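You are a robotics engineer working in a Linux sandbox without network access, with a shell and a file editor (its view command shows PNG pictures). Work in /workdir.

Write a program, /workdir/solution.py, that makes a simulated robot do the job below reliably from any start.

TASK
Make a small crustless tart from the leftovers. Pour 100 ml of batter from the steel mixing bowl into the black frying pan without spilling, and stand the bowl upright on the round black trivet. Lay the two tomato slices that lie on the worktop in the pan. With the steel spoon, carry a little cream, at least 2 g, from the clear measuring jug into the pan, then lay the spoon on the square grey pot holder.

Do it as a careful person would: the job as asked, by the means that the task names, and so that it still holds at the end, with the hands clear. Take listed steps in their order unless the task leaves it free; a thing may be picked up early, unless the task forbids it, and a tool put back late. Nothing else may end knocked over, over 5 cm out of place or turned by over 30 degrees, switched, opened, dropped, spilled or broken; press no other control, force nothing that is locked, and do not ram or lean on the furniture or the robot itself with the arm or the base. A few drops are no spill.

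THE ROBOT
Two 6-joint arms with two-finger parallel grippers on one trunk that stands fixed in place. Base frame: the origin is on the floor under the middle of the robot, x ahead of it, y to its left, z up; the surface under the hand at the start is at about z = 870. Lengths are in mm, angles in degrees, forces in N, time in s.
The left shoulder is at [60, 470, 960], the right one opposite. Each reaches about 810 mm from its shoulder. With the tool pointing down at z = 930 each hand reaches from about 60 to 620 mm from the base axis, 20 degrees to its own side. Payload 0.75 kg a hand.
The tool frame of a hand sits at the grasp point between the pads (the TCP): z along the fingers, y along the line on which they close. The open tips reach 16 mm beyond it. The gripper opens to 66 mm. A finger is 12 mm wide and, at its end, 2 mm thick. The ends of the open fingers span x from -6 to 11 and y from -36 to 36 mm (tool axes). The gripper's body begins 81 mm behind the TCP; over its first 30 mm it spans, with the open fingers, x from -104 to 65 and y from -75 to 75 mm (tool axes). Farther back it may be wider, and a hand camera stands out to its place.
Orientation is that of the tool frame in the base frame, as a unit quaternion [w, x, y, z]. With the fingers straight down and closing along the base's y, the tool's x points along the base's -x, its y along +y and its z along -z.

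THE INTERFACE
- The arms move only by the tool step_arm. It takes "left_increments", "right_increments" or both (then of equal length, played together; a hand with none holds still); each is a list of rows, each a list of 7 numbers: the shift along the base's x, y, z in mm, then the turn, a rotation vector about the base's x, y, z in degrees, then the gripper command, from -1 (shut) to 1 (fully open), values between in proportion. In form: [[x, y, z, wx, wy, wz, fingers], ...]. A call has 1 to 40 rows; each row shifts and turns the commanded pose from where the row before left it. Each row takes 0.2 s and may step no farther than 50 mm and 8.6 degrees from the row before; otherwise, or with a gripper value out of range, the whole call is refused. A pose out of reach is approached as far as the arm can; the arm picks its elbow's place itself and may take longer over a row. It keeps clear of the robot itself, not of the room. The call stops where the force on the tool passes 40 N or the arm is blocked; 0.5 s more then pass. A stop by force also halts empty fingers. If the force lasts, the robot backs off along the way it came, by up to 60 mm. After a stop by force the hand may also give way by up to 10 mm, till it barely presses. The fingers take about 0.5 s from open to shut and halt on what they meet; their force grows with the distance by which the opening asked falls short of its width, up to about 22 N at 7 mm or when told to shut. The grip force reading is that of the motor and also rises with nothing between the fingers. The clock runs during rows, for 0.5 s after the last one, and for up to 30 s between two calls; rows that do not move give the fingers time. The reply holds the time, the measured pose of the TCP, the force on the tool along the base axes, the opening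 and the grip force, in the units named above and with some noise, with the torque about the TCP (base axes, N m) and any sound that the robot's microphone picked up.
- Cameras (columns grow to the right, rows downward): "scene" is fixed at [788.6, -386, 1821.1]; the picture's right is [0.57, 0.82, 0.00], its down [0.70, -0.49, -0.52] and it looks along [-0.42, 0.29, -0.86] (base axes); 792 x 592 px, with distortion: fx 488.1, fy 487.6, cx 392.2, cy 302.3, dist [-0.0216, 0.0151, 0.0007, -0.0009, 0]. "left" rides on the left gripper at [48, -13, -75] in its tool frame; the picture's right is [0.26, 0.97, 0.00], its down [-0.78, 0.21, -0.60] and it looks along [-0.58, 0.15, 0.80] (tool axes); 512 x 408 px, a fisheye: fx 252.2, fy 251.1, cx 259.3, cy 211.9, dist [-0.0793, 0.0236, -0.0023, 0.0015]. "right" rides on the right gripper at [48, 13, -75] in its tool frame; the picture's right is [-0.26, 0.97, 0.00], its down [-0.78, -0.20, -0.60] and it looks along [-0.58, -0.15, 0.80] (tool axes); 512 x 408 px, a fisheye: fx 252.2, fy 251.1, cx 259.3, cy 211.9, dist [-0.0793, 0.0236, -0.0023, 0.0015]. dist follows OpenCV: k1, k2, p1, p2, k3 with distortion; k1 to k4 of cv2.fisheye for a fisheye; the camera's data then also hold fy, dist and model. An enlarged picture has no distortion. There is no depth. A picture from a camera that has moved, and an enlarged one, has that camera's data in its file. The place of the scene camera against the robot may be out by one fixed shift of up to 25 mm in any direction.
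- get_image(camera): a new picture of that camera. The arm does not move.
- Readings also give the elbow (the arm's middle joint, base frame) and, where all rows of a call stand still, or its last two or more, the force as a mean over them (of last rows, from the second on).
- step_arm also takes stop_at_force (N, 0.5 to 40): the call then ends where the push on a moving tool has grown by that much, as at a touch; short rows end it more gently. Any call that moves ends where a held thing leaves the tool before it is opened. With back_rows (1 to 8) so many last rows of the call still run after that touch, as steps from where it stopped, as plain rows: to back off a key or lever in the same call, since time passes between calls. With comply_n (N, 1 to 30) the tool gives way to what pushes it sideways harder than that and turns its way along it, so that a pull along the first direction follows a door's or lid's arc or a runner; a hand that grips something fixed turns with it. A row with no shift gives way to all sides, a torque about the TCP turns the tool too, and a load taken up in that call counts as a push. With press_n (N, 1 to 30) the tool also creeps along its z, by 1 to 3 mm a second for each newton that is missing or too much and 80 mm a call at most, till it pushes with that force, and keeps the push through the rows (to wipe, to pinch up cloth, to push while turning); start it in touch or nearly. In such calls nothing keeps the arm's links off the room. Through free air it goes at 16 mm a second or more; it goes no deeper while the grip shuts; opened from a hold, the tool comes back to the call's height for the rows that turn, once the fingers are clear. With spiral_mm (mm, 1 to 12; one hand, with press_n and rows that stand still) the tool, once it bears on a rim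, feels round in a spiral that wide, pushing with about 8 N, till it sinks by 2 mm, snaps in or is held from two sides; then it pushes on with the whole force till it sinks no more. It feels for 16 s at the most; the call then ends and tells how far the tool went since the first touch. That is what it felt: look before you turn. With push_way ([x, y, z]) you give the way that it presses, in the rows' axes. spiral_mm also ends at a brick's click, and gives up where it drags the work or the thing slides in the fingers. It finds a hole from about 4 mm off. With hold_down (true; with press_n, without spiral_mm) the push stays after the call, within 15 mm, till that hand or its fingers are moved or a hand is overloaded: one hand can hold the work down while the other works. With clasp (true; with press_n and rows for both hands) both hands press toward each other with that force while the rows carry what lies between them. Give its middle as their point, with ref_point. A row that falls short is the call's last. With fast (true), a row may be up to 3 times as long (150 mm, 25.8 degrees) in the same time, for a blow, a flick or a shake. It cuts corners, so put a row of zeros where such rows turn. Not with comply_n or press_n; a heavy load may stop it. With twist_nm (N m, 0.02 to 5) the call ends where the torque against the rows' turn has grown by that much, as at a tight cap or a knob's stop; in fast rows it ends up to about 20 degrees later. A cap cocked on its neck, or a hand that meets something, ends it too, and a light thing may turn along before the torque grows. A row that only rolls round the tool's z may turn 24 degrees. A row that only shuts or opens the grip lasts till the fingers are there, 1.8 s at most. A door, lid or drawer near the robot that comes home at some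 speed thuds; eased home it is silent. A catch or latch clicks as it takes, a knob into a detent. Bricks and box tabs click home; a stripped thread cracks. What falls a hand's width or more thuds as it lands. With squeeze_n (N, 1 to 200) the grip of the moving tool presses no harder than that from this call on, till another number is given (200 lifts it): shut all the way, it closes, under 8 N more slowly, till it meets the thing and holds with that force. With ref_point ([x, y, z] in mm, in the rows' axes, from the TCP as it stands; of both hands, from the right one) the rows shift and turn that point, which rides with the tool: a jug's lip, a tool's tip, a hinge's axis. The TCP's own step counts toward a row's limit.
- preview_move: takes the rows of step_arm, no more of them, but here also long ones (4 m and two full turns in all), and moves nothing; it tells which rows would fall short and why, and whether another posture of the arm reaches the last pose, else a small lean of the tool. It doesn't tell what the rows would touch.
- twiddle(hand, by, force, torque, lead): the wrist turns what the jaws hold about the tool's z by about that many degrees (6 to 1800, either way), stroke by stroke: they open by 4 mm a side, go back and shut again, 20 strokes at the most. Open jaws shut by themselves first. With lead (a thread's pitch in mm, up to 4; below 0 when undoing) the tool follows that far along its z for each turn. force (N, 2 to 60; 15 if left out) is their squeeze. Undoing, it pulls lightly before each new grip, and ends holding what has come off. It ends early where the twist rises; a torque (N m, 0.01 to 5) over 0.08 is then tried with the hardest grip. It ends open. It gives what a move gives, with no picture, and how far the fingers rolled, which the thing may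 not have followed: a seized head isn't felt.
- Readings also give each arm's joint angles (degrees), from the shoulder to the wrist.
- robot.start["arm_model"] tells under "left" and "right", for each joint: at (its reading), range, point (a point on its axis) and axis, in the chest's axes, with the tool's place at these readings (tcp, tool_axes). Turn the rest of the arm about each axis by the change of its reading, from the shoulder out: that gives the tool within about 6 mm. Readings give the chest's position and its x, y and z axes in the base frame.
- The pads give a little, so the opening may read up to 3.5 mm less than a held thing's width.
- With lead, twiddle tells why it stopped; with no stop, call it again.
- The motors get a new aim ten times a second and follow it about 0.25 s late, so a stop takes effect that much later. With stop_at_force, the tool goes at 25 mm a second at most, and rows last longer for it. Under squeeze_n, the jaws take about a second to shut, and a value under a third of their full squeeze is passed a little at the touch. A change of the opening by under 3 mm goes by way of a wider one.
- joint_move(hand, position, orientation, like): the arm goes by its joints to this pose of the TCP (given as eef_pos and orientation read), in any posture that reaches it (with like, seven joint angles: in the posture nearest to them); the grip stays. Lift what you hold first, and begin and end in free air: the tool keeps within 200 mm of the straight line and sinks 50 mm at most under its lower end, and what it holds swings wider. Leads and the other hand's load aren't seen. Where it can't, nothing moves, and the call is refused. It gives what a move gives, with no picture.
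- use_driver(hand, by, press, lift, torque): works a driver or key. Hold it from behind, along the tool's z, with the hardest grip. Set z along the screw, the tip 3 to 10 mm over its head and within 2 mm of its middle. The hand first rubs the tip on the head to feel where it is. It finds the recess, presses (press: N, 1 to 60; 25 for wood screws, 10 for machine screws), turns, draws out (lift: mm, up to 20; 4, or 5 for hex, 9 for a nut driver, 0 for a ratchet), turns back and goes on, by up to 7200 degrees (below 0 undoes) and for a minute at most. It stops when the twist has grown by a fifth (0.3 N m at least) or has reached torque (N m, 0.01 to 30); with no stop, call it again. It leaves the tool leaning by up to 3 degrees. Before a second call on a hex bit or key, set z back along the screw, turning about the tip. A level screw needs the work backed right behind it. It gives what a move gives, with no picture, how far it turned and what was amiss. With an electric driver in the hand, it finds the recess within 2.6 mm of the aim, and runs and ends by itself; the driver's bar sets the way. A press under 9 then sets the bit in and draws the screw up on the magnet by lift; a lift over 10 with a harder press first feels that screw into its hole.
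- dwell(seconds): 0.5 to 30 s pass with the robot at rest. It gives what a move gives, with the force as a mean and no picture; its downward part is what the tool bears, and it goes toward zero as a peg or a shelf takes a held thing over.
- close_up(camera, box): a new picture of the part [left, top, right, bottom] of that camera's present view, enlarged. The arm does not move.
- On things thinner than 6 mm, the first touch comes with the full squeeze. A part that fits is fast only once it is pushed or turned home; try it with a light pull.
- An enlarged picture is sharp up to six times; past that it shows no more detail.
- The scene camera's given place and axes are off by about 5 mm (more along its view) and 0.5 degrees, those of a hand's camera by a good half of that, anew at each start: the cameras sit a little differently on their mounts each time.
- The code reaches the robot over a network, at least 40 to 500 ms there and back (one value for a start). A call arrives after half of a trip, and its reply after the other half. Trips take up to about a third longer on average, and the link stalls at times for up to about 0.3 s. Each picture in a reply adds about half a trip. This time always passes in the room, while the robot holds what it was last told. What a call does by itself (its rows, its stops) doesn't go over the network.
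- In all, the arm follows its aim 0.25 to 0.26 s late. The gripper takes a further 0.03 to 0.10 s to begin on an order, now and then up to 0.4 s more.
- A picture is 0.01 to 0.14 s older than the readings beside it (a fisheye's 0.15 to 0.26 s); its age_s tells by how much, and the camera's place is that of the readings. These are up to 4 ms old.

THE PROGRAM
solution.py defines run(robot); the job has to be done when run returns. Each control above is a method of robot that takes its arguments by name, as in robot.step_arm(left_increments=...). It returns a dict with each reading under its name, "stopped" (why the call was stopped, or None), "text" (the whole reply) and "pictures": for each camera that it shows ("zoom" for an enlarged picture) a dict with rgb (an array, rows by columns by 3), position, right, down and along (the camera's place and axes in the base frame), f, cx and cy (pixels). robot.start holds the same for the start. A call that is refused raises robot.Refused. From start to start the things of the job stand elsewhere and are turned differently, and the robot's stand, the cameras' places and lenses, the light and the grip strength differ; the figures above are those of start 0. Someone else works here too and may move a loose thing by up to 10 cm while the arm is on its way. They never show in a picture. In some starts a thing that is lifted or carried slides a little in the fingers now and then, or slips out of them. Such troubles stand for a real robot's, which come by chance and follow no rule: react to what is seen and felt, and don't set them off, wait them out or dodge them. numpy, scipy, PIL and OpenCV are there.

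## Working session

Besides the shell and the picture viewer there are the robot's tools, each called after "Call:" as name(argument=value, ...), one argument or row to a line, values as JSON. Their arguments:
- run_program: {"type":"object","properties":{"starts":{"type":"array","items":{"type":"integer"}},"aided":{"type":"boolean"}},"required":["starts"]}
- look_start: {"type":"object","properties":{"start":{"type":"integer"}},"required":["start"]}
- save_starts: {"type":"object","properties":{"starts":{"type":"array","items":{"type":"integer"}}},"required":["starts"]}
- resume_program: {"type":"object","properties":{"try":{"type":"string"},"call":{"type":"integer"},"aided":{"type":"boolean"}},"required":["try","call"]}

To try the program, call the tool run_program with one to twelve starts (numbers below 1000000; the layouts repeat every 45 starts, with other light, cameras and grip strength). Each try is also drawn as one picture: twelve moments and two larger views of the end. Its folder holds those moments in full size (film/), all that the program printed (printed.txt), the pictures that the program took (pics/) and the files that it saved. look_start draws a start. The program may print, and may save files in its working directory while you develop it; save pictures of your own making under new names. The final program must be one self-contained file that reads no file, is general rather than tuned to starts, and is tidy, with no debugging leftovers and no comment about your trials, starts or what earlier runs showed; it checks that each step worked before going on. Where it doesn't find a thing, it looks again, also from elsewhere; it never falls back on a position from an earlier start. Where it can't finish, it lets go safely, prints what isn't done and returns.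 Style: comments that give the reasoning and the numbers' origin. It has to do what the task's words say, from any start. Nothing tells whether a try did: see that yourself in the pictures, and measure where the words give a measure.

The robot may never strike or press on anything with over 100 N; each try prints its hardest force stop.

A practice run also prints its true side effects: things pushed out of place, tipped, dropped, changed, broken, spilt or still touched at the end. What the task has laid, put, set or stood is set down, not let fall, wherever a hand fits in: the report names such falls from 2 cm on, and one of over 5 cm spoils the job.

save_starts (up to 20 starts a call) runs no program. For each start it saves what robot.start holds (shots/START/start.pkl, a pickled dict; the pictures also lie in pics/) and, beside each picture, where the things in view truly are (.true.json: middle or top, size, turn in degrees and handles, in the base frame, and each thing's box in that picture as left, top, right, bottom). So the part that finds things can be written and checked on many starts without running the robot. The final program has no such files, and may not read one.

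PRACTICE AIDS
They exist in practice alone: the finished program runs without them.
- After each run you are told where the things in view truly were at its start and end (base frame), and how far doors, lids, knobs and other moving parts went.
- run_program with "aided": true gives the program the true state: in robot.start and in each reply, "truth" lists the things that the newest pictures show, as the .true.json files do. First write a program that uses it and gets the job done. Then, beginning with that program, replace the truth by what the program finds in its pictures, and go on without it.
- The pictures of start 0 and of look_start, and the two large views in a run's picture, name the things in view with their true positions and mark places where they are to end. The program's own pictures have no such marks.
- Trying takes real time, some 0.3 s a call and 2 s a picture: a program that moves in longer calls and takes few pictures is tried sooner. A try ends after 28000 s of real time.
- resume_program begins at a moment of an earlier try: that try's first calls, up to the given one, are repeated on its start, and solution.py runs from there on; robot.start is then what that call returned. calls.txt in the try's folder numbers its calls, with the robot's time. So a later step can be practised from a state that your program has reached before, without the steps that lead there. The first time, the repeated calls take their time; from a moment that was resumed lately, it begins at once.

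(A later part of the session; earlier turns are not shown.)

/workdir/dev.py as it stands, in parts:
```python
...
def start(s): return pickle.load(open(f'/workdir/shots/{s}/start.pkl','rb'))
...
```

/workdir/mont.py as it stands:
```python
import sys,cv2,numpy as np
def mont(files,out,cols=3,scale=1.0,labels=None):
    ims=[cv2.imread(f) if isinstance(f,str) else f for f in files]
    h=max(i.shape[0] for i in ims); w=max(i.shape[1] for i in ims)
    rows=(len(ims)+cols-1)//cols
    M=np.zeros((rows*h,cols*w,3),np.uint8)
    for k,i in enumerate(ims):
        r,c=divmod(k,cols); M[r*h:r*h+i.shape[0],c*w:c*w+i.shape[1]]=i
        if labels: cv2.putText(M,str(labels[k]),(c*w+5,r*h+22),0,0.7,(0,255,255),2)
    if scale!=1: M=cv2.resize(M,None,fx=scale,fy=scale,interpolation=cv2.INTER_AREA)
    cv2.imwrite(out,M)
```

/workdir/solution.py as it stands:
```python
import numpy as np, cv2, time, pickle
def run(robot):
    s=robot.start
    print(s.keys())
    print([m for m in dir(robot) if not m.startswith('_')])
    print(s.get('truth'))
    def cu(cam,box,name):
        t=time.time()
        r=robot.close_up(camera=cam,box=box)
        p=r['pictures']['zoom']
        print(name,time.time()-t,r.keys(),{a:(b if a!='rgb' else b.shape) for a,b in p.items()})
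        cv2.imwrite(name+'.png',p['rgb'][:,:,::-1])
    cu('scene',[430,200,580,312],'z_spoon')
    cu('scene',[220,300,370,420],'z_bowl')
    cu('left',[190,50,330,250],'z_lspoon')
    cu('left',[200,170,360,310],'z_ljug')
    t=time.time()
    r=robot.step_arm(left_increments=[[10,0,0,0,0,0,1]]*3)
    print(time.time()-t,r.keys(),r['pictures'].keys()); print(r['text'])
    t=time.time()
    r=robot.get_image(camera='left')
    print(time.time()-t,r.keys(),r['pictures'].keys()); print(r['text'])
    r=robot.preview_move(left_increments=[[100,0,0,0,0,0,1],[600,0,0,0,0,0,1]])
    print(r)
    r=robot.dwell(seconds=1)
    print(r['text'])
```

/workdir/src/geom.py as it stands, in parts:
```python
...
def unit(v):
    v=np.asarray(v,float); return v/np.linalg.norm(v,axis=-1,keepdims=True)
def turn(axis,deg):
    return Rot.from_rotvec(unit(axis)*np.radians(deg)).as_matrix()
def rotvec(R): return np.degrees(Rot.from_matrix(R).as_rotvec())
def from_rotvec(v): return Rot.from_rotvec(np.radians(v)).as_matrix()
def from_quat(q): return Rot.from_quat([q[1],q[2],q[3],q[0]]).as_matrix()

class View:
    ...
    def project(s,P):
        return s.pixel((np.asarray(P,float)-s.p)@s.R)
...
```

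View /workdir/v/a.png

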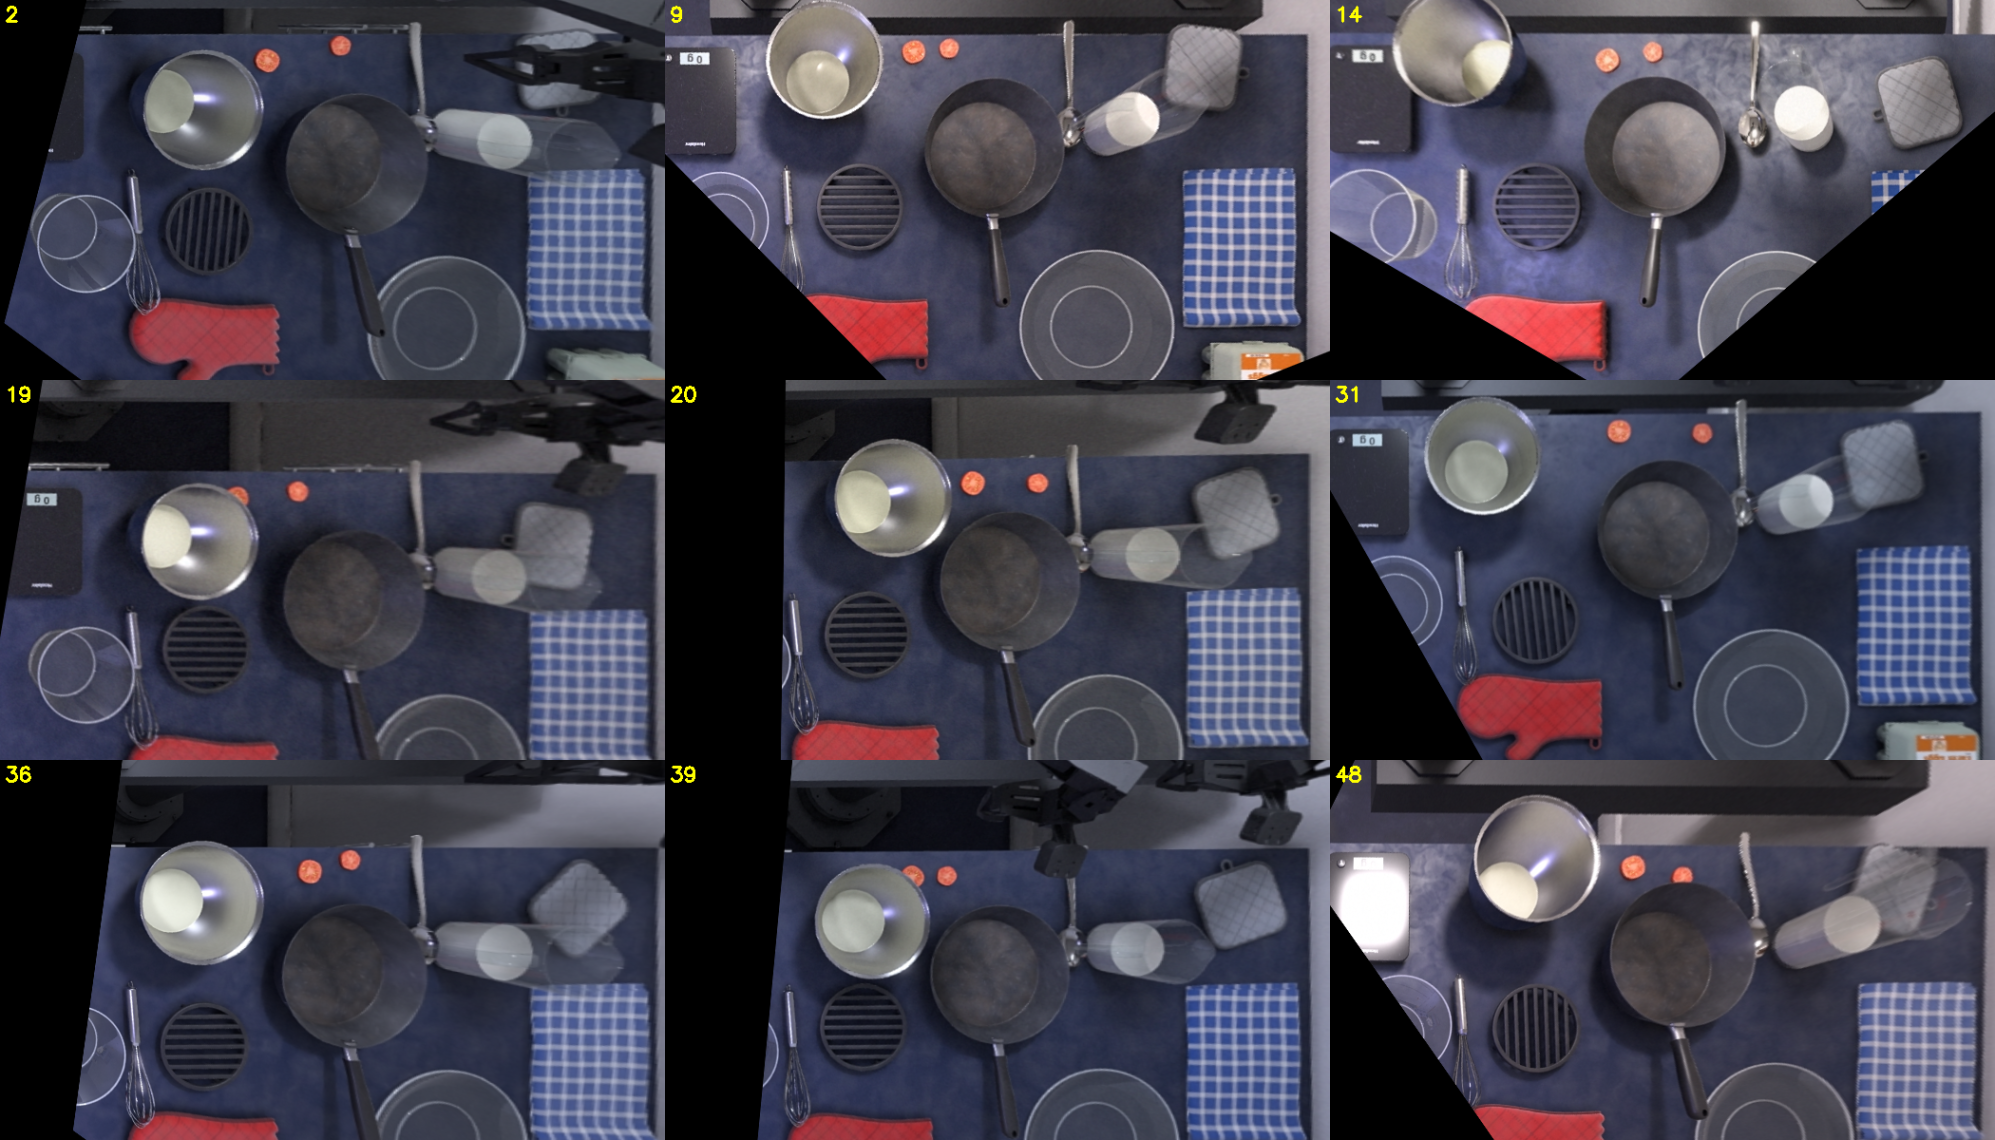

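View /workdir/v/b.png

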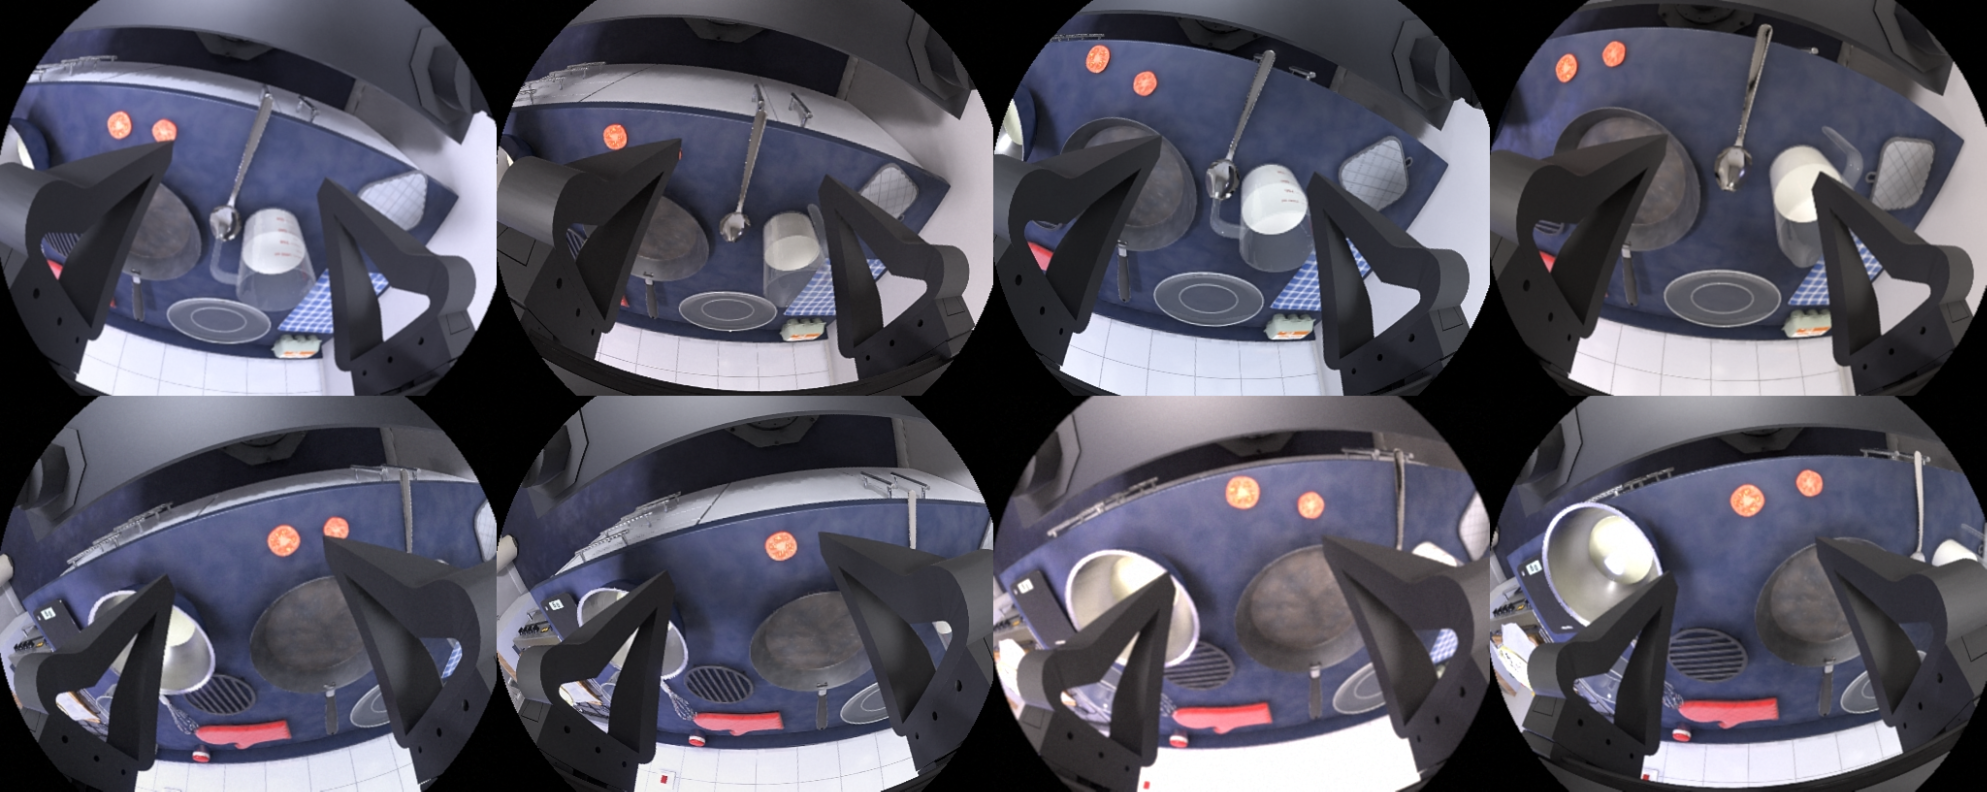

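```bash
cd /workdir && cat > src/kin.py <<'E'
from geom import *
X,Y,Z=np.eye(3)
DOWN=np.diag([-1.,1.,-1.])
class Chain:
    def __init__(s,start,side):
        m=start['arm_model'][side]; live=[0,1,3,4,5,6]
        o=np.array(start['chest position'],float)
        s.at=np.array(m['at'])[live]; s.range=np.array(m['range'])[live]
        s.point=np.array(m['point'])[live]+o; s.axis=unit(np.array(m['axis'])[live])
        s.tcp=np.array(m['tcp'])+o
        u,_,vt=np.linalg.svd(np.array(m['tool_axes']).T); s.R=u@vt
        s.shoulder=s.point[1]
    def forward(s,q):
        R=np.eye(3); t=np.zeros(3); pts=[]; axes=[]
        Q=Rot.from_rotvec(s.axis*np.radians(q-s.at)[:,None]).as_matrix()
        for i in range(6):
            pts.append(R@s.point[i]+t); axes.append(R@s.axis[i])
            t=t+R@(s.point[i]-Q[i]@s.point[i]); R=R@Q[i]
        return R@s.tcp+t,R@s.R,np.array(pts),np.array(axes)
    def solve(s,p,R,q):
        q=np.array(q,float)
        for _ in range(60):
            p1,R1,pts,axes=s.forward(q)
            e=np.r_[p-p1,200*np.radians(rotvec(R@R1.T))]
            if np.linalg.norm(e)<0.05: break
            J=np.r_[np.cross(axes,p1-pts).T,200*axes.T]
            d=np.degrees(J.T@np.linalg.solve(J@J.T+25*np.eye(6),e))
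            q=np.clip(q+d*min(1,20/np.abs(d).max()),s.range[:,0],s.range[:,1]); q[2]=max(q[2],13)
        return q,np.linalg.norm(e)
E
cat > src/ex.py <<'E'
from kin import *
import pickle,time,json
np.set_printoptions(precision=1,suppress=True,linewidth=200)
LOG=[]
def T(r):
    d={}
    for x in r.get('truth',[]):
        n=x['name'].split()[-1]
        if n=='slice': n='big' if x['size'][0]>44 else 'small'
        d[n]=x
    return d
def aim(z,ydir):
    z=unit(z); y=unit(ydir-z*(z@ydir)); return np.array([np.cross(y,z),y,z]).T
class Arm:
    def __init__(s,robot,side):
        s.robot=robot; s.side=side
        st=robot.start
        if 'arm_model' in st: s.chain=Chain(st,side)
        if side+'_eef_pos' not in st: st=robot.dwell(seconds=0.5)
        s.read(st); s.cp=s.p.copy(); s.cR=s.R.copy(); s.g=1. if s.w>60 else -1.
    def read(s,r):
        k=s.side+'_'; s.r=r
        s.p=np.array(r[k+'eef_pos']); s.R=from_quat(r[k+'orientation']); s.F=np.array(r[k+'contact_force']); s.M=np.array(r[k+'moment'])
        s.w=r[k+'gripper_width']; s.ff=r[k+'finger_force']; s.q=np.delete(r[k+'joint angles'],2)
    def rows(s,poses,v=25,w=5):
        rows=[]
        for p,R in poses:
            p=np.array(p,float); d=p-s.cp; rv=rotvec(R@s.cR.T)
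            n=int(max(1,np.ceil(np.linalg.norm(d)/v-1e-6),np.ceil(np.linalg.norm(rv)/w-1e-6)))
            rows+=[[*(d/n),*(rv/n),s.g]]*n; s.cp=p; s.cR=R
        return rows
    def send(s,rows,tag='',**kw):
        for i in range(0,len(rows),40):
            r=s.robot.step_arm(**{s.side+'_increments':[[float(x) for x in a] for a in rows[i:i+40]]},**kw); s.read(r)
            if r['stopped']: break
        print(f"{s.side[0]} {tag} t={r['time']} p",s.p,'err',s.p-s.cp,rotvec(s.R@s.cR.T),'F',s.F,'w',s.w,s.ff,'q',s.q.round(),r['stopped'] or '')
        return r
    def go(s,p,R=None,v=25,w=5,tag='',**kw):
        return s.send(s.rows([(p,s.cR if R is None else R)],v,w),tag,**kw)
    def path(s,poses,v=25,w=5,tag='',**kw): return s.send(s.rows(poses,v,w),tag,**kw)
    def grip(s,mm,n=1,**kw):
        s.g=float(np.clip(mm/33-1,-1,1)); return s.send([[0,0,0,0,0,0,s.g]]*n,'grip',**kw)
    def pic(s,name,cam=None):
        r=s.robot.get_image(camera=cam or s.side); p=list(r['pictures'].values())[0]
        keep(name,p,s,r); return View(p)
    def zoom(s,name,view,P,half,cam='scene'):
        uv=view.project(P); h=half*view.f[0]/np.linalg.norm(P-view.p); H,W=view.rgb.shape[:2]
        box=[max(0,uv[0]-h*1.33),max(0,uv[1]-h),min(W,uv[0]+h*1.33),min(H,uv[1]+h)]
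        r=s.robot.close_up(camera=cam,box=[int(b) for b in box]); p=r['pictures']['zoom']; keep(name,p,s,r); return View(p)
def keep(name,p,arm,r):
    cv2.imwrite(name+'.png',p['rgb'][:,:,::-1])
    d={k:(v.tolist() if hasattr(v,'tolist') else v) for k,v in p.items() if k!='rgb'}
    d.update(q=arm.q.tolist(),tcp=arm.p.tolist(),R=arm.R.tolist(),side=arm.side,w=arm.w,truth=T(r))
    json.dump(d,open(name+'.json','w'))
E
cat > mk.py <<'E'
import sys,re
out=''
for f in ['src/geom.py','src/kin.py','src/ex.py']+sys.argv[1:]:
    out+=re.sub(r'(?m)^from (geom|kin|ex) import \*\n','',open(f).read())+'\n'
open('solution.py','w').write(out)
E
mkdir -p exp; cat > exp/e1.py <<'E'
def run(robot):
    L,R=Arm(robot,'left'),Arm(robot,'right')
    t=T(robot.start)
    L.go([250,400,1150],DOWN)
    c=np.array([450,-150,880.])
    k=0
    for p,yaw,pitch,roll in [((300,-150,1150),0,0,0),((400,-250,1150),0,-10,0),((400,-250,1150),40,-10,0),((400,-250,1150),-40,-10,0),((300,-350,1150),30,0,0),((330,-100,1020),0,0,0),((330,-100,960),0,0,0),((450,-100,1100),0,-20,20),((500,-50,1100),-30,-30,30),((500,-350,1100),90,0,0),((500,-350,1100),120,0,20),((280,-200,1100),0,20,0),((300,-150,1150),0,0,0)]:
        Rr=turn(X,roll)@turn(Y,pitch)@turn(Z,yaw)@DOWN
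        print(R.chain.solve(np.array(p,float),Rr,R.q))
        R.go(p,Rr)
        pf,Rf,_,_=R.chain.forward(R.q); print('  fk diff',pf-R.p,rotvec(Rf@R.R.T))
        R.pic(f'c{k:02d}'); k+=1
    for i in range(3): R.grip(66)
    R.grip(0); R.pic('shut'); R.grip(30); R.pic('half')
    R.pic('sc','scene')
E
python3 mk.py exp/e1.py
```

```text
(no output)
```

Call:
run_program(
  starts=[0,30,12],
  aided=true,
)

```text
start 0: the program ran to its end; ended at 45 s after 35 calls; force stops 0; side effects: none; picture: runs/005_start0/film.png
truly, at the start (base frame, mm): steel mixing bowl middle [363.0, -321.0, 922.0], turned -89.0 degrees; frying pan middle [578.0, -30.0, 913.0], turned 0.0 degrees; trivet middle [600.0, -290.0, 879.0], turned -90.0 degrees; tomato slice middle [286.0, -58.0, 873.0], turned -126.0 degrees; tomato slice middle [261.0, 63.0, 873.0], turned -21.0 degrees; steel spoon middle [344.0, 146.0, 881.0], turned -1.0 degrees; measuring jug middle [440.0, 216.0, 942.0], turned -90.0 degrees; pot holder middle [387.0, 471.0, 876.0], turned -67.0 degrees
truly, at the end (base frame, mm): steel mixing bowl middle [363.0, -321.0, 922.0], turned -89.0 degrees; frying pan middle [578.0, -30.0, 913.0], turned 0.0 degrees; trivet middle [600.0, -290.0, 879.0], turned -90.0 degrees; tomato slice middle [286.0, -58.0, 873.0], turned -126.0 degrees; tomato slice middle [261.0, 63.0, 873.0], turned -21.0 degrees; steel spoon middle [344.0, 146.0, 881.0], turned -1.0 degrees; measuring jug middle [440.0, 216.0, 942.0], turned -90.0 degrees; pot holder middle [387.0, 471.0, 876.0], turned -67.0 degrees
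truly, parts that move: kitchen scale tare button slides from 0 (shut) to 2 (open) mm: -0 at the start, -0 to -0 on the way, -0 at the end; top worktop drawer slides from 0 (shut) to 475 (open) mm: 0 at the start, 0 to 0 on the way, 0 at the end
5460313))
r  t=20.0 p [ 328.8 -104.6  968. ] err [-1.2 -4.6  8. ] [ 0.5 -0.1  0. ] F [2.4 0.8 7. ] w 66.1 0.1 q [54. 20. 81.  0. 79. 53.] 
  fk diff [ 0.  -0.3 -0.6] [ 0.   0.1 -0. ]
(array([43.5, 17.7, 62.9, -0.1, 71.4, 47.1]), np.float64(0.014331834619256483))
r  t=22.3 p [ 448.  -101.3 1088. ] err [ -2.   -1.3 -12. ] [-1.2  1.2  0.1] F [-4.4 -1.9 -5.5] w 66.1 0.1 q [44. 18. 64. -0. 71. 47.] 
  fk diff [-0.3  0.  -0. ] [ 0.  0. -0.]
(array([44.4, 24.7, 57.2, -2.7, 56.8, 83.2]), np.float64(0.0002312844826145113))
r  t=24.6 p [ 496.9  -56.1 1097.4] err [-3.1 -6.1 -2.6] [-0.6  0.1 -0.5] F [-11.3 -12.8  -6.6] w 66.1 0.1 q [44. 23. 60. -4. 56. 84.] 
  fk diff [-0.  -0.3 -0.3] [-0.1 -0.   0. ]
(array([ 15.3,  22.2,  51.4,  -0. , 106.4, -74.8]), np.float64(0.00013787806357948092))
r  t=30.6 p [ 502.4 -350.7 1090.3] err [ 2.4 -0.7 -9.7] [ 0.   3.1 -0.3] F [17.1  4.7  7.2] w 66.1 0.0 q [ 15.  25.  49.   1. 109. -75.] 
  fk diff [-0.2 -0.5  0.2] [ 0.  -0.1  0. ]
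(array([   6.7,   18. ,   60.3,   20.1,   98.7, -109.7]), np.float64(0.044216632939404026))
r  t=32.9 p [ 501.7 -353.3 1090.6] err [ 1.7 -3.3 -9.4] [-0.8  3.3  0.4] F [23.4  2.6  9.8] w 66.1 0.0 q [   6.   21.   58.   20.  102. -109.] 
  fk diff [-0.1 -0.3  0.2] [-0.  0.  0.]
(array([ 43.1,   7.4,  75.4,  14.6, 111.5,  46.7]), np.float64(0.014658707750598405))
r  t=38.7 p [ 282.1 -200.4 1097.8] err [ 2.1 -0.4 -2.2] [-0.1  0.1 -0.5] F [11.5 10.3  4.7] w 66.1 0.2 q [ 43.   8.  76.  15. 111.  47.] 
  fk diff [-0.1 -0.1  0.1] [-0. -0.  0.]
(array([ 53.1,  12. ,  56.8,   0. , 111.3,  53.1]), np.float64(0.00027935263944775507))
r  t=40.2 p [ 296.8 -154.5 1153.6] err [-3.2 -4.5  3.6] [ 0.2  0.2 -0.1] F [ -9.1 -12.5 -12.2] w 66.1 0.1 q [ 53.  11.  58.   0. 112.  53.] 
  fk diff [-0.1 -0.3 -0.1] [-0.  0.  0.]
r grip t=41.0 p [ 297.5 -153.8 1154.3] err [-2.5 -3.8  4.3] [ 0.3  0.  -0.1] F [ -9.3 -13.  -11. ] w 66.1 0.1 q [ 53.  11.  57.   0. 112.  53.] 
r grip t=41.8 p [ 297.5 -153.7 1154.4] err [-2.5 -3.7  4.4] [ 0.3  0.  -0.1] F [ -8.7 -12.5 -10.9] w 66.1 0.1 q [ 53.  11.  57.   0. 112.  53.] 
r grip t=42.5 p [ 297.5 -153.6 1154.5] err [-2.5 -3.6  4.5] [ 0.3  0.  -0.1] F [ -8.1 -11.3  -8.6] w 66.1 0.1 q [ 53.  11.  57.   0. 112.  53.] 
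r grip t=43.7 p [ 297.7 -153.4 1154.5] err [-2.3 -3.4  4.5] [ 0.5 -0.1 -0.1] F [-3.  -5.6 -1.8] w 0.0 17.7 q [ 53.  11.  57.   0. 111.  53.] 
r grip t=44.7 p [ 298.  -152.9 1154.2] err [-2.  -2.9  4.2] [0.3 0.  0. ] F [ -9.1 -13.  -14.1] w 30.0 0.1 q [ 53.  11.  57.   0. 112.  53.]

start 30: the program ran to its end; ended at 52 s after 35 calls; force stops 0; side effects: none; picture: runs/005_start30/film.png
truly, at the start (base frame, mm): steel mixing bowl middle [338.0, -319.0, 922.0], turned 76.0 degrees; frying pan middle [578.0, -30.0, 913.0], turned 0.0 degrees; trivet middle [600.0, -290.0, 879.0], turned -90.0 degrees; tomato slice middle [269.0, -51.0, 873.0], turned -28.0 degrees; tomato slice middle [273.0, 80.0, 873.0], turned 45.0 degrees; steel spoon middle [344.0, 146.0, 881.0], turned -1.0 degrees; measuring jug middle [440.0, 216.0, 942.0], turned -90.0 degrees; pot holder middle [370.0, 448.0, 876.0], turned -41.0 degrees
truly, at the end (base frame, mm): steel mixing bowl middle [338.0, -319.0, 922.0], turned 76.0 degrees; frying pan middle [578.0, -30.0, 913.0], turned 0.0 degrees; trivet middle [600.0, -290.0, 879.0], turned -90.0 degrees; tomato slice middle [269.0, -51.0, 873.0], turned -28.0 degrees; tomato slice middle [273.0, 80.0, 873.0], turned 45.0 degrees; steel spoon middle [344.0, 146.0, 881.0], turned -1.0 degrees; measuring jug middle [440.0, 216.0, 942.0], turned -90.0 degrees; pot holder middle [370.0, 448.0, 876.0], turned -41.0 degrees
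truly, parts that move: kitchen scale tare button slides from 0 (shut) to 2 (open) mm: -0 at the start, -0 to -0 on the way, -0 at the end; top worktop drawer slides from 0 (shut) to 475 (open) mm: 0 at the start, 0 to 0 on the way, 0 at the end
020586841997))
r  t=22.7 p [ 328.6 -104.4  966.6] err [-1.4 -4.4  6.6] [ 0.5 -0.3  0.1] F [1.7 0.9 5.9] w 65.9 0.1 q [54. 20. 81.  0. 79. 54.] 
  fk diff [-0.1  0.4  0.6] [ 0.2 -0.   0. ]
(array([43.5, 17.7, 62.9, -0.1, 71.4, 47. ]), np.float64(0.01451366681514662))
r  t=25.3 p [ 448.6 -102.5 1086.6] err [ -1.4  -2.5 -13.4] [-1.2  1.4 -0.1] F [-4.8 -3.  -5.8] w 65.9 0.2 q [44. 18. 65. -0. 71. 47.] 
  fk diff [-0.5  0.3 -0.4] [-0.  -0.   0.1]
(array([44.4, 24.7, 57.2, -2.7, 56.8, 83.2]), np.float64(0.00023304553803268297))
r  t=28.0 p [ 496.9  -56.1 1097.4] err [-3.1 -6.1 -2.6] [-0.8  0.2 -0.3] F [-13.3 -13.2  -6.7] w 65.9 0.1 q [44. 24. 59. -3. 57. 83.] 
  fk diff [-0.4  0.  -0.6] [-0.1  0.   0.1]
(array([ 15.3,  22.2,  51.5,  -0. , 106.3, -74.8]), np.float64(0.00010440392694617849))
r  t=34.4 p [ 501.7 -350.2 1092.5] err [ 1.7 -0.2 -7.5] [0.2 2.7 0. ] F [19.8  5.6  9.5] w 65.9 0.0 q [ 15.  24.  49.   1. 109. -75.] 
  fk diff [0.1 0.1 0.4] [-0. -0.  0.]
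(array([   6.7,   18. ,   60.3,   20.1,   98.7, -109.8]), np.float64(0.04257431951361115))
r  t=37.1 p [ 502.5 -352.3 1090.7] err [ 2.5 -2.3 -9.3] [-0.7  3.2  0.3] F [21.1  3.7  8.8] w 65.9 0.0 q [   6.   21.   58.   20.  102. -109.] 
  fk diff [ 0.2 -0.1 -0.2] [-0.  -0.   0.1]
(array([ 43.1,   7.4,  75.4,  14.6, 111.5,  46.7]), np.float64(0.014426955950883965))
r  t=43.4 p [ 281.4 -200.5 1097.4] err [ 1.4 -0.5 -2.6] [-0.2  0.4 -0.5] F [11.2 10.1  5.6] w 65.9 0.0 q [ 43.   8.  76.  15. 111.  47.] 
  fk diff [-0.4 -0.1 -0. ] [0.  0.1 0.1]
(array([ 53.1,  12. ,  56.8,   0. , 111.3,  53.1]), np.float64(0.0003002879329418982))
r  t=45.2 p [ 295.2 -154.4 1152.5] err [-4.8 -4.4  2.5] [ 0.3  0.6 -0.1] F [ -9.5 -13.1 -10.9] w 65.9 0.1 q [ 53.  11.  58.   1. 111.  53.] 
  fk diff [ 0.2 -0.1  0.5] [ 0.1 -0.  -0. ]
r grip t=46.5 p [ 295.6 -152.9 1153.2] err [-4.4 -2.9  3.2] [ 0.3  0.1 -0.1] F [-10.1 -14.2 -11.4] w 65.9 0.0 q [ 53.  11.  58.   0. 111.  53.] 
r grip t=47.4 p [ 295.6 -152.8 1153.3] err [-4.4 -2.8  3.3] [ 0.3  0.1 -0.1] F [ -8.  -12.2 -11.2] w 65.9 0.1 q [ 53.  11.  58.   0. 111.  53.] 
r grip t=48.3 p [ 295.7 -152.7 1153.4] err [-4.3 -2.7  3.4] [ 0.3  0.1 -0.1] F [-6.  -9.4 -5.6] w 65.9 0.0 q [ 53.  11.  58.   0. 111.  53.] 
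r grip t=49.6 p [ 295.8 -152.4 1153.4] err [-4.2 -2.4  3.4] [ 0.5  0.1 -0.1] F [-3.9 -5.7 -3. ] w 0.0 25.3 q [ 53.  11.  58.   0. 111.  53.] 
r grip t=51.0 p [ 296.  -152.4 1153.3] err [-4.  -2.4  3.3] [ 0.5  0.  -0.1] F [-3.9 -5.1 -1.9] w 30.1 0.0 q [ 53.  11.  58.   0. 111.  53.]

start 12: the program ran to its end; ended at 49 s after 35 calls; force stops 0; side effects: none; picture: runs/005_start12/film.png
truly, at the start (base frame, mm): steel mixing bowl middle [380.0, -310.0, 922.0], turned -90.0 degrees; frying pan middle [578.0, -30.0, 913.0], turned 0.0 degrees; trivet middle [600.0, -290.0, 879.0], turned -90.0 degrees; tomato slice middle [269.0, -114.0, 873.0], turned -152.0 degrees; tomato slice middle [304.0, -18.0, 873.0], turned 164.0 degrees; steel spoon middle [344.0, 146.0, 881.0], turned -1.0 degrees; measuring jug middle [440.0, 216.0, 942.0], turned -90.0 degrees; pot holder middle [347.0, 449.0, 876.0], turned 51.0 degrees
truly, at the end (base frame, mm): steel mixing bowl middle [380.0, -310.0, 922.0], turned -90.0 degrees; frying pan middle [578.0, -30.0, 913.0], turned 0.0 degrees; trivet middle [600.0, -290.0, 879.0], turned -90.0 degrees; tomato slice middle [269.0, -114.0, 873.0], turned -152.0 degrees; tomato slice middle [304.0, -18.0, 873.0], turned 164.0 degrees; steel spoon middle [344.0, 146.0, 881.0], turned -1.0 degrees; measuring jug middle [440.0, 216.0, 942.0], turned -90.0 degrees; pot holder middle [347.0, 449.0, 876.0], turned 51.0 degrees
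truly, parts that move: kitchen scale tare button slides from 0 (shut) to 2 (open) mm: -0 at the start, -0 to -0 on the way, -0 at the end; top worktop drawer slides from 0 (shut) to 475 (open) mm: 0 at the start, 0 to 0 on the way, 0 at the end
51779080298))
r  t=21.3 p [ 327.7 -104.8  966.5] err [-2.3 -4.8  6.5] [ 0.8 -0.5  0.2] F [2.1 2.3 6.3] w 66.0 0.0 q [54. 19. 82.  0. 78. 54.] 
  fk diff [-0.  -0.3  0.3] [-0.  -0.  -0.1]
(array([43.5, 17.7, 63. , -0.1, 71.4, 47. ]), np.float64(0.01502661536023566))
r  t=23.8 p [ 446.8 -100.  1080.3] err [ -3.2   0.  -19.7] [-1.5  1.6  0. ] F [-2.2 -2.  -6.5] w 66.0 0.1 q [44. 18. 65. -0. 71. 47.] 
  fk diff [ 0.1  0.1 -0.1] [-0.   0.1 -0. ]
(array([44.4, 24.7, 57.3, -2.7, 56.7, 83.2]), np.float64(0.0002244486803142819))
r  t=26.2 p [ 496.4  -57.3 1098.9] err [-3.6 -7.3 -1.1] [-0.7  0.2 -0.2] F [-16.3 -15.8  -7.5] w 66.0 0.0 q [44. 23. 60. -3. 57. 83.] 
  fk diff [ 0.2 -0.   0.4] [ 0.1  0.1 -0.1]
(array([ 15.3,  22.2,  51.5,  -0.1, 106.4, -74.8]), np.float64(8.338803713643403e-05))
r  t=32.5 p [ 502.3 -349.4 1094. ] err [ 2.3  0.6 -6. ] [ 0.5  2.6 -0.3] F [19.3  5.9  9.7] w 66.0 0.0 q [ 15.  25.  49.   1. 109. -75.] 
  fk diff [-0.3 -0.4 -0.1] [0.  0.1 0. ]
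(array([   6.7,   18. ,   60.3,   20. ,   98.7, -109.8]), np.float64(0.04328670994461621))
r  t=35.0 p [ 503.2 -352.6 1090.3] err [ 3.2 -2.6 -9.7] [-0.4  3.2 -0. ] F [11.8  1.5  2.1] w 66.0 0.1 q [   6.   21.   58.   20.  102. -109.] 
  fk diff [ 0.1 -0.4  0.1] [-0.  0. -0.]
(array([ 43.1,   7.4,  75.4,  14.6, 111.5,  46.7]), np.float64(0.014147799996277573))
r  t=41.1 p [ 281.3 -201.2 1096.8] err [ 1.3 -1.2 -3.2] [-0.3  0.3 -0.5] F [11.6 10.6  5.9] w 66.0 0.0 q [ 43.   7.  76.  14. 111.  47.] 
  fk diff [-0.1 -0.4  0.1] [ 0.  -0.1  0.1]
(array([ 53.1,  12. ,  56.8,   0. , 111.3,  53.1]), np.float64(0.0002766701940845498))
r  t=42.7 p [ 298.4 -153.  1152.7] err [-1.6 -3.   2.7] [0.3 0.1 0. ] F [-11.2 -15.1 -14.9] w 66.0 0.2 q [ 53.  11.  57.   0. 111.  53.] 
  fk diff [-0.2 -0.4  0.2] [-0.1  0.  -0. ]
r grip t=43.8 p [ 299.  -152.4 1153.6] err [-1.  -2.4  3.6] [ 0.3 -0.1 -0.1] F [ -9.8 -15.2 -15.5] w 66.0 0.0 q [ 53.  11.  57.   0. 112.  53.] 
r grip t=44.7 p [ 299.  -152.3 1153.7] err [-1.  -2.3  3.7] [ 0.3 -0.1 -0.1] F [ -9.7 -13.9 -13.4] w 66.0 0.1 q [ 53.  11.  57.   0. 112.  53.] 
r grip t=45.6 p [ 299.  -152.3 1153.8] err [-1.  -2.3  3.8] [ 0.3 -0.1 -0.1] F [ -7.9 -11.1  -9.7] w 66.0 0.0 q [ 53.  11.  57.   0. 112.  53.] 
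r grip t=46.8 p [ 299.4 -152.5 1153.6] err [-0.6 -2.5  3.6] [ 0.2 -0.3 -0.1] F [-5.4 -7.8 -5.6] w 0.0 17.9 q [ 53.  12.  57.  -0. 112.  53.] 
r grip t=48.1 p [ 298.8 -151.9 1153.7] err [-1.2 -1.9  3.7] [0.5 0.  0. ] F [-1.3 -1.5  1.1] w 30.0 0.1 q [ 53.  12.  57.   0. 112.  53.]
```

```bash
cd /workdir; cat >> src/ex.py <<'E'
import builtins
def print(*a):
    with open('log.txt','a') as f: builtins.print(*a,file=f)
E
python3 -c "
from mont import mont
mont([f'runs/005_start0/c{k:02d}.png' for k in (0,1,2,3,4,6,7,8,9,10)]+['runs/005_start0/shut.png','runs/005_start0/half.png'],'v/a.png',4,0.97)"
```

```text
(no output)
```

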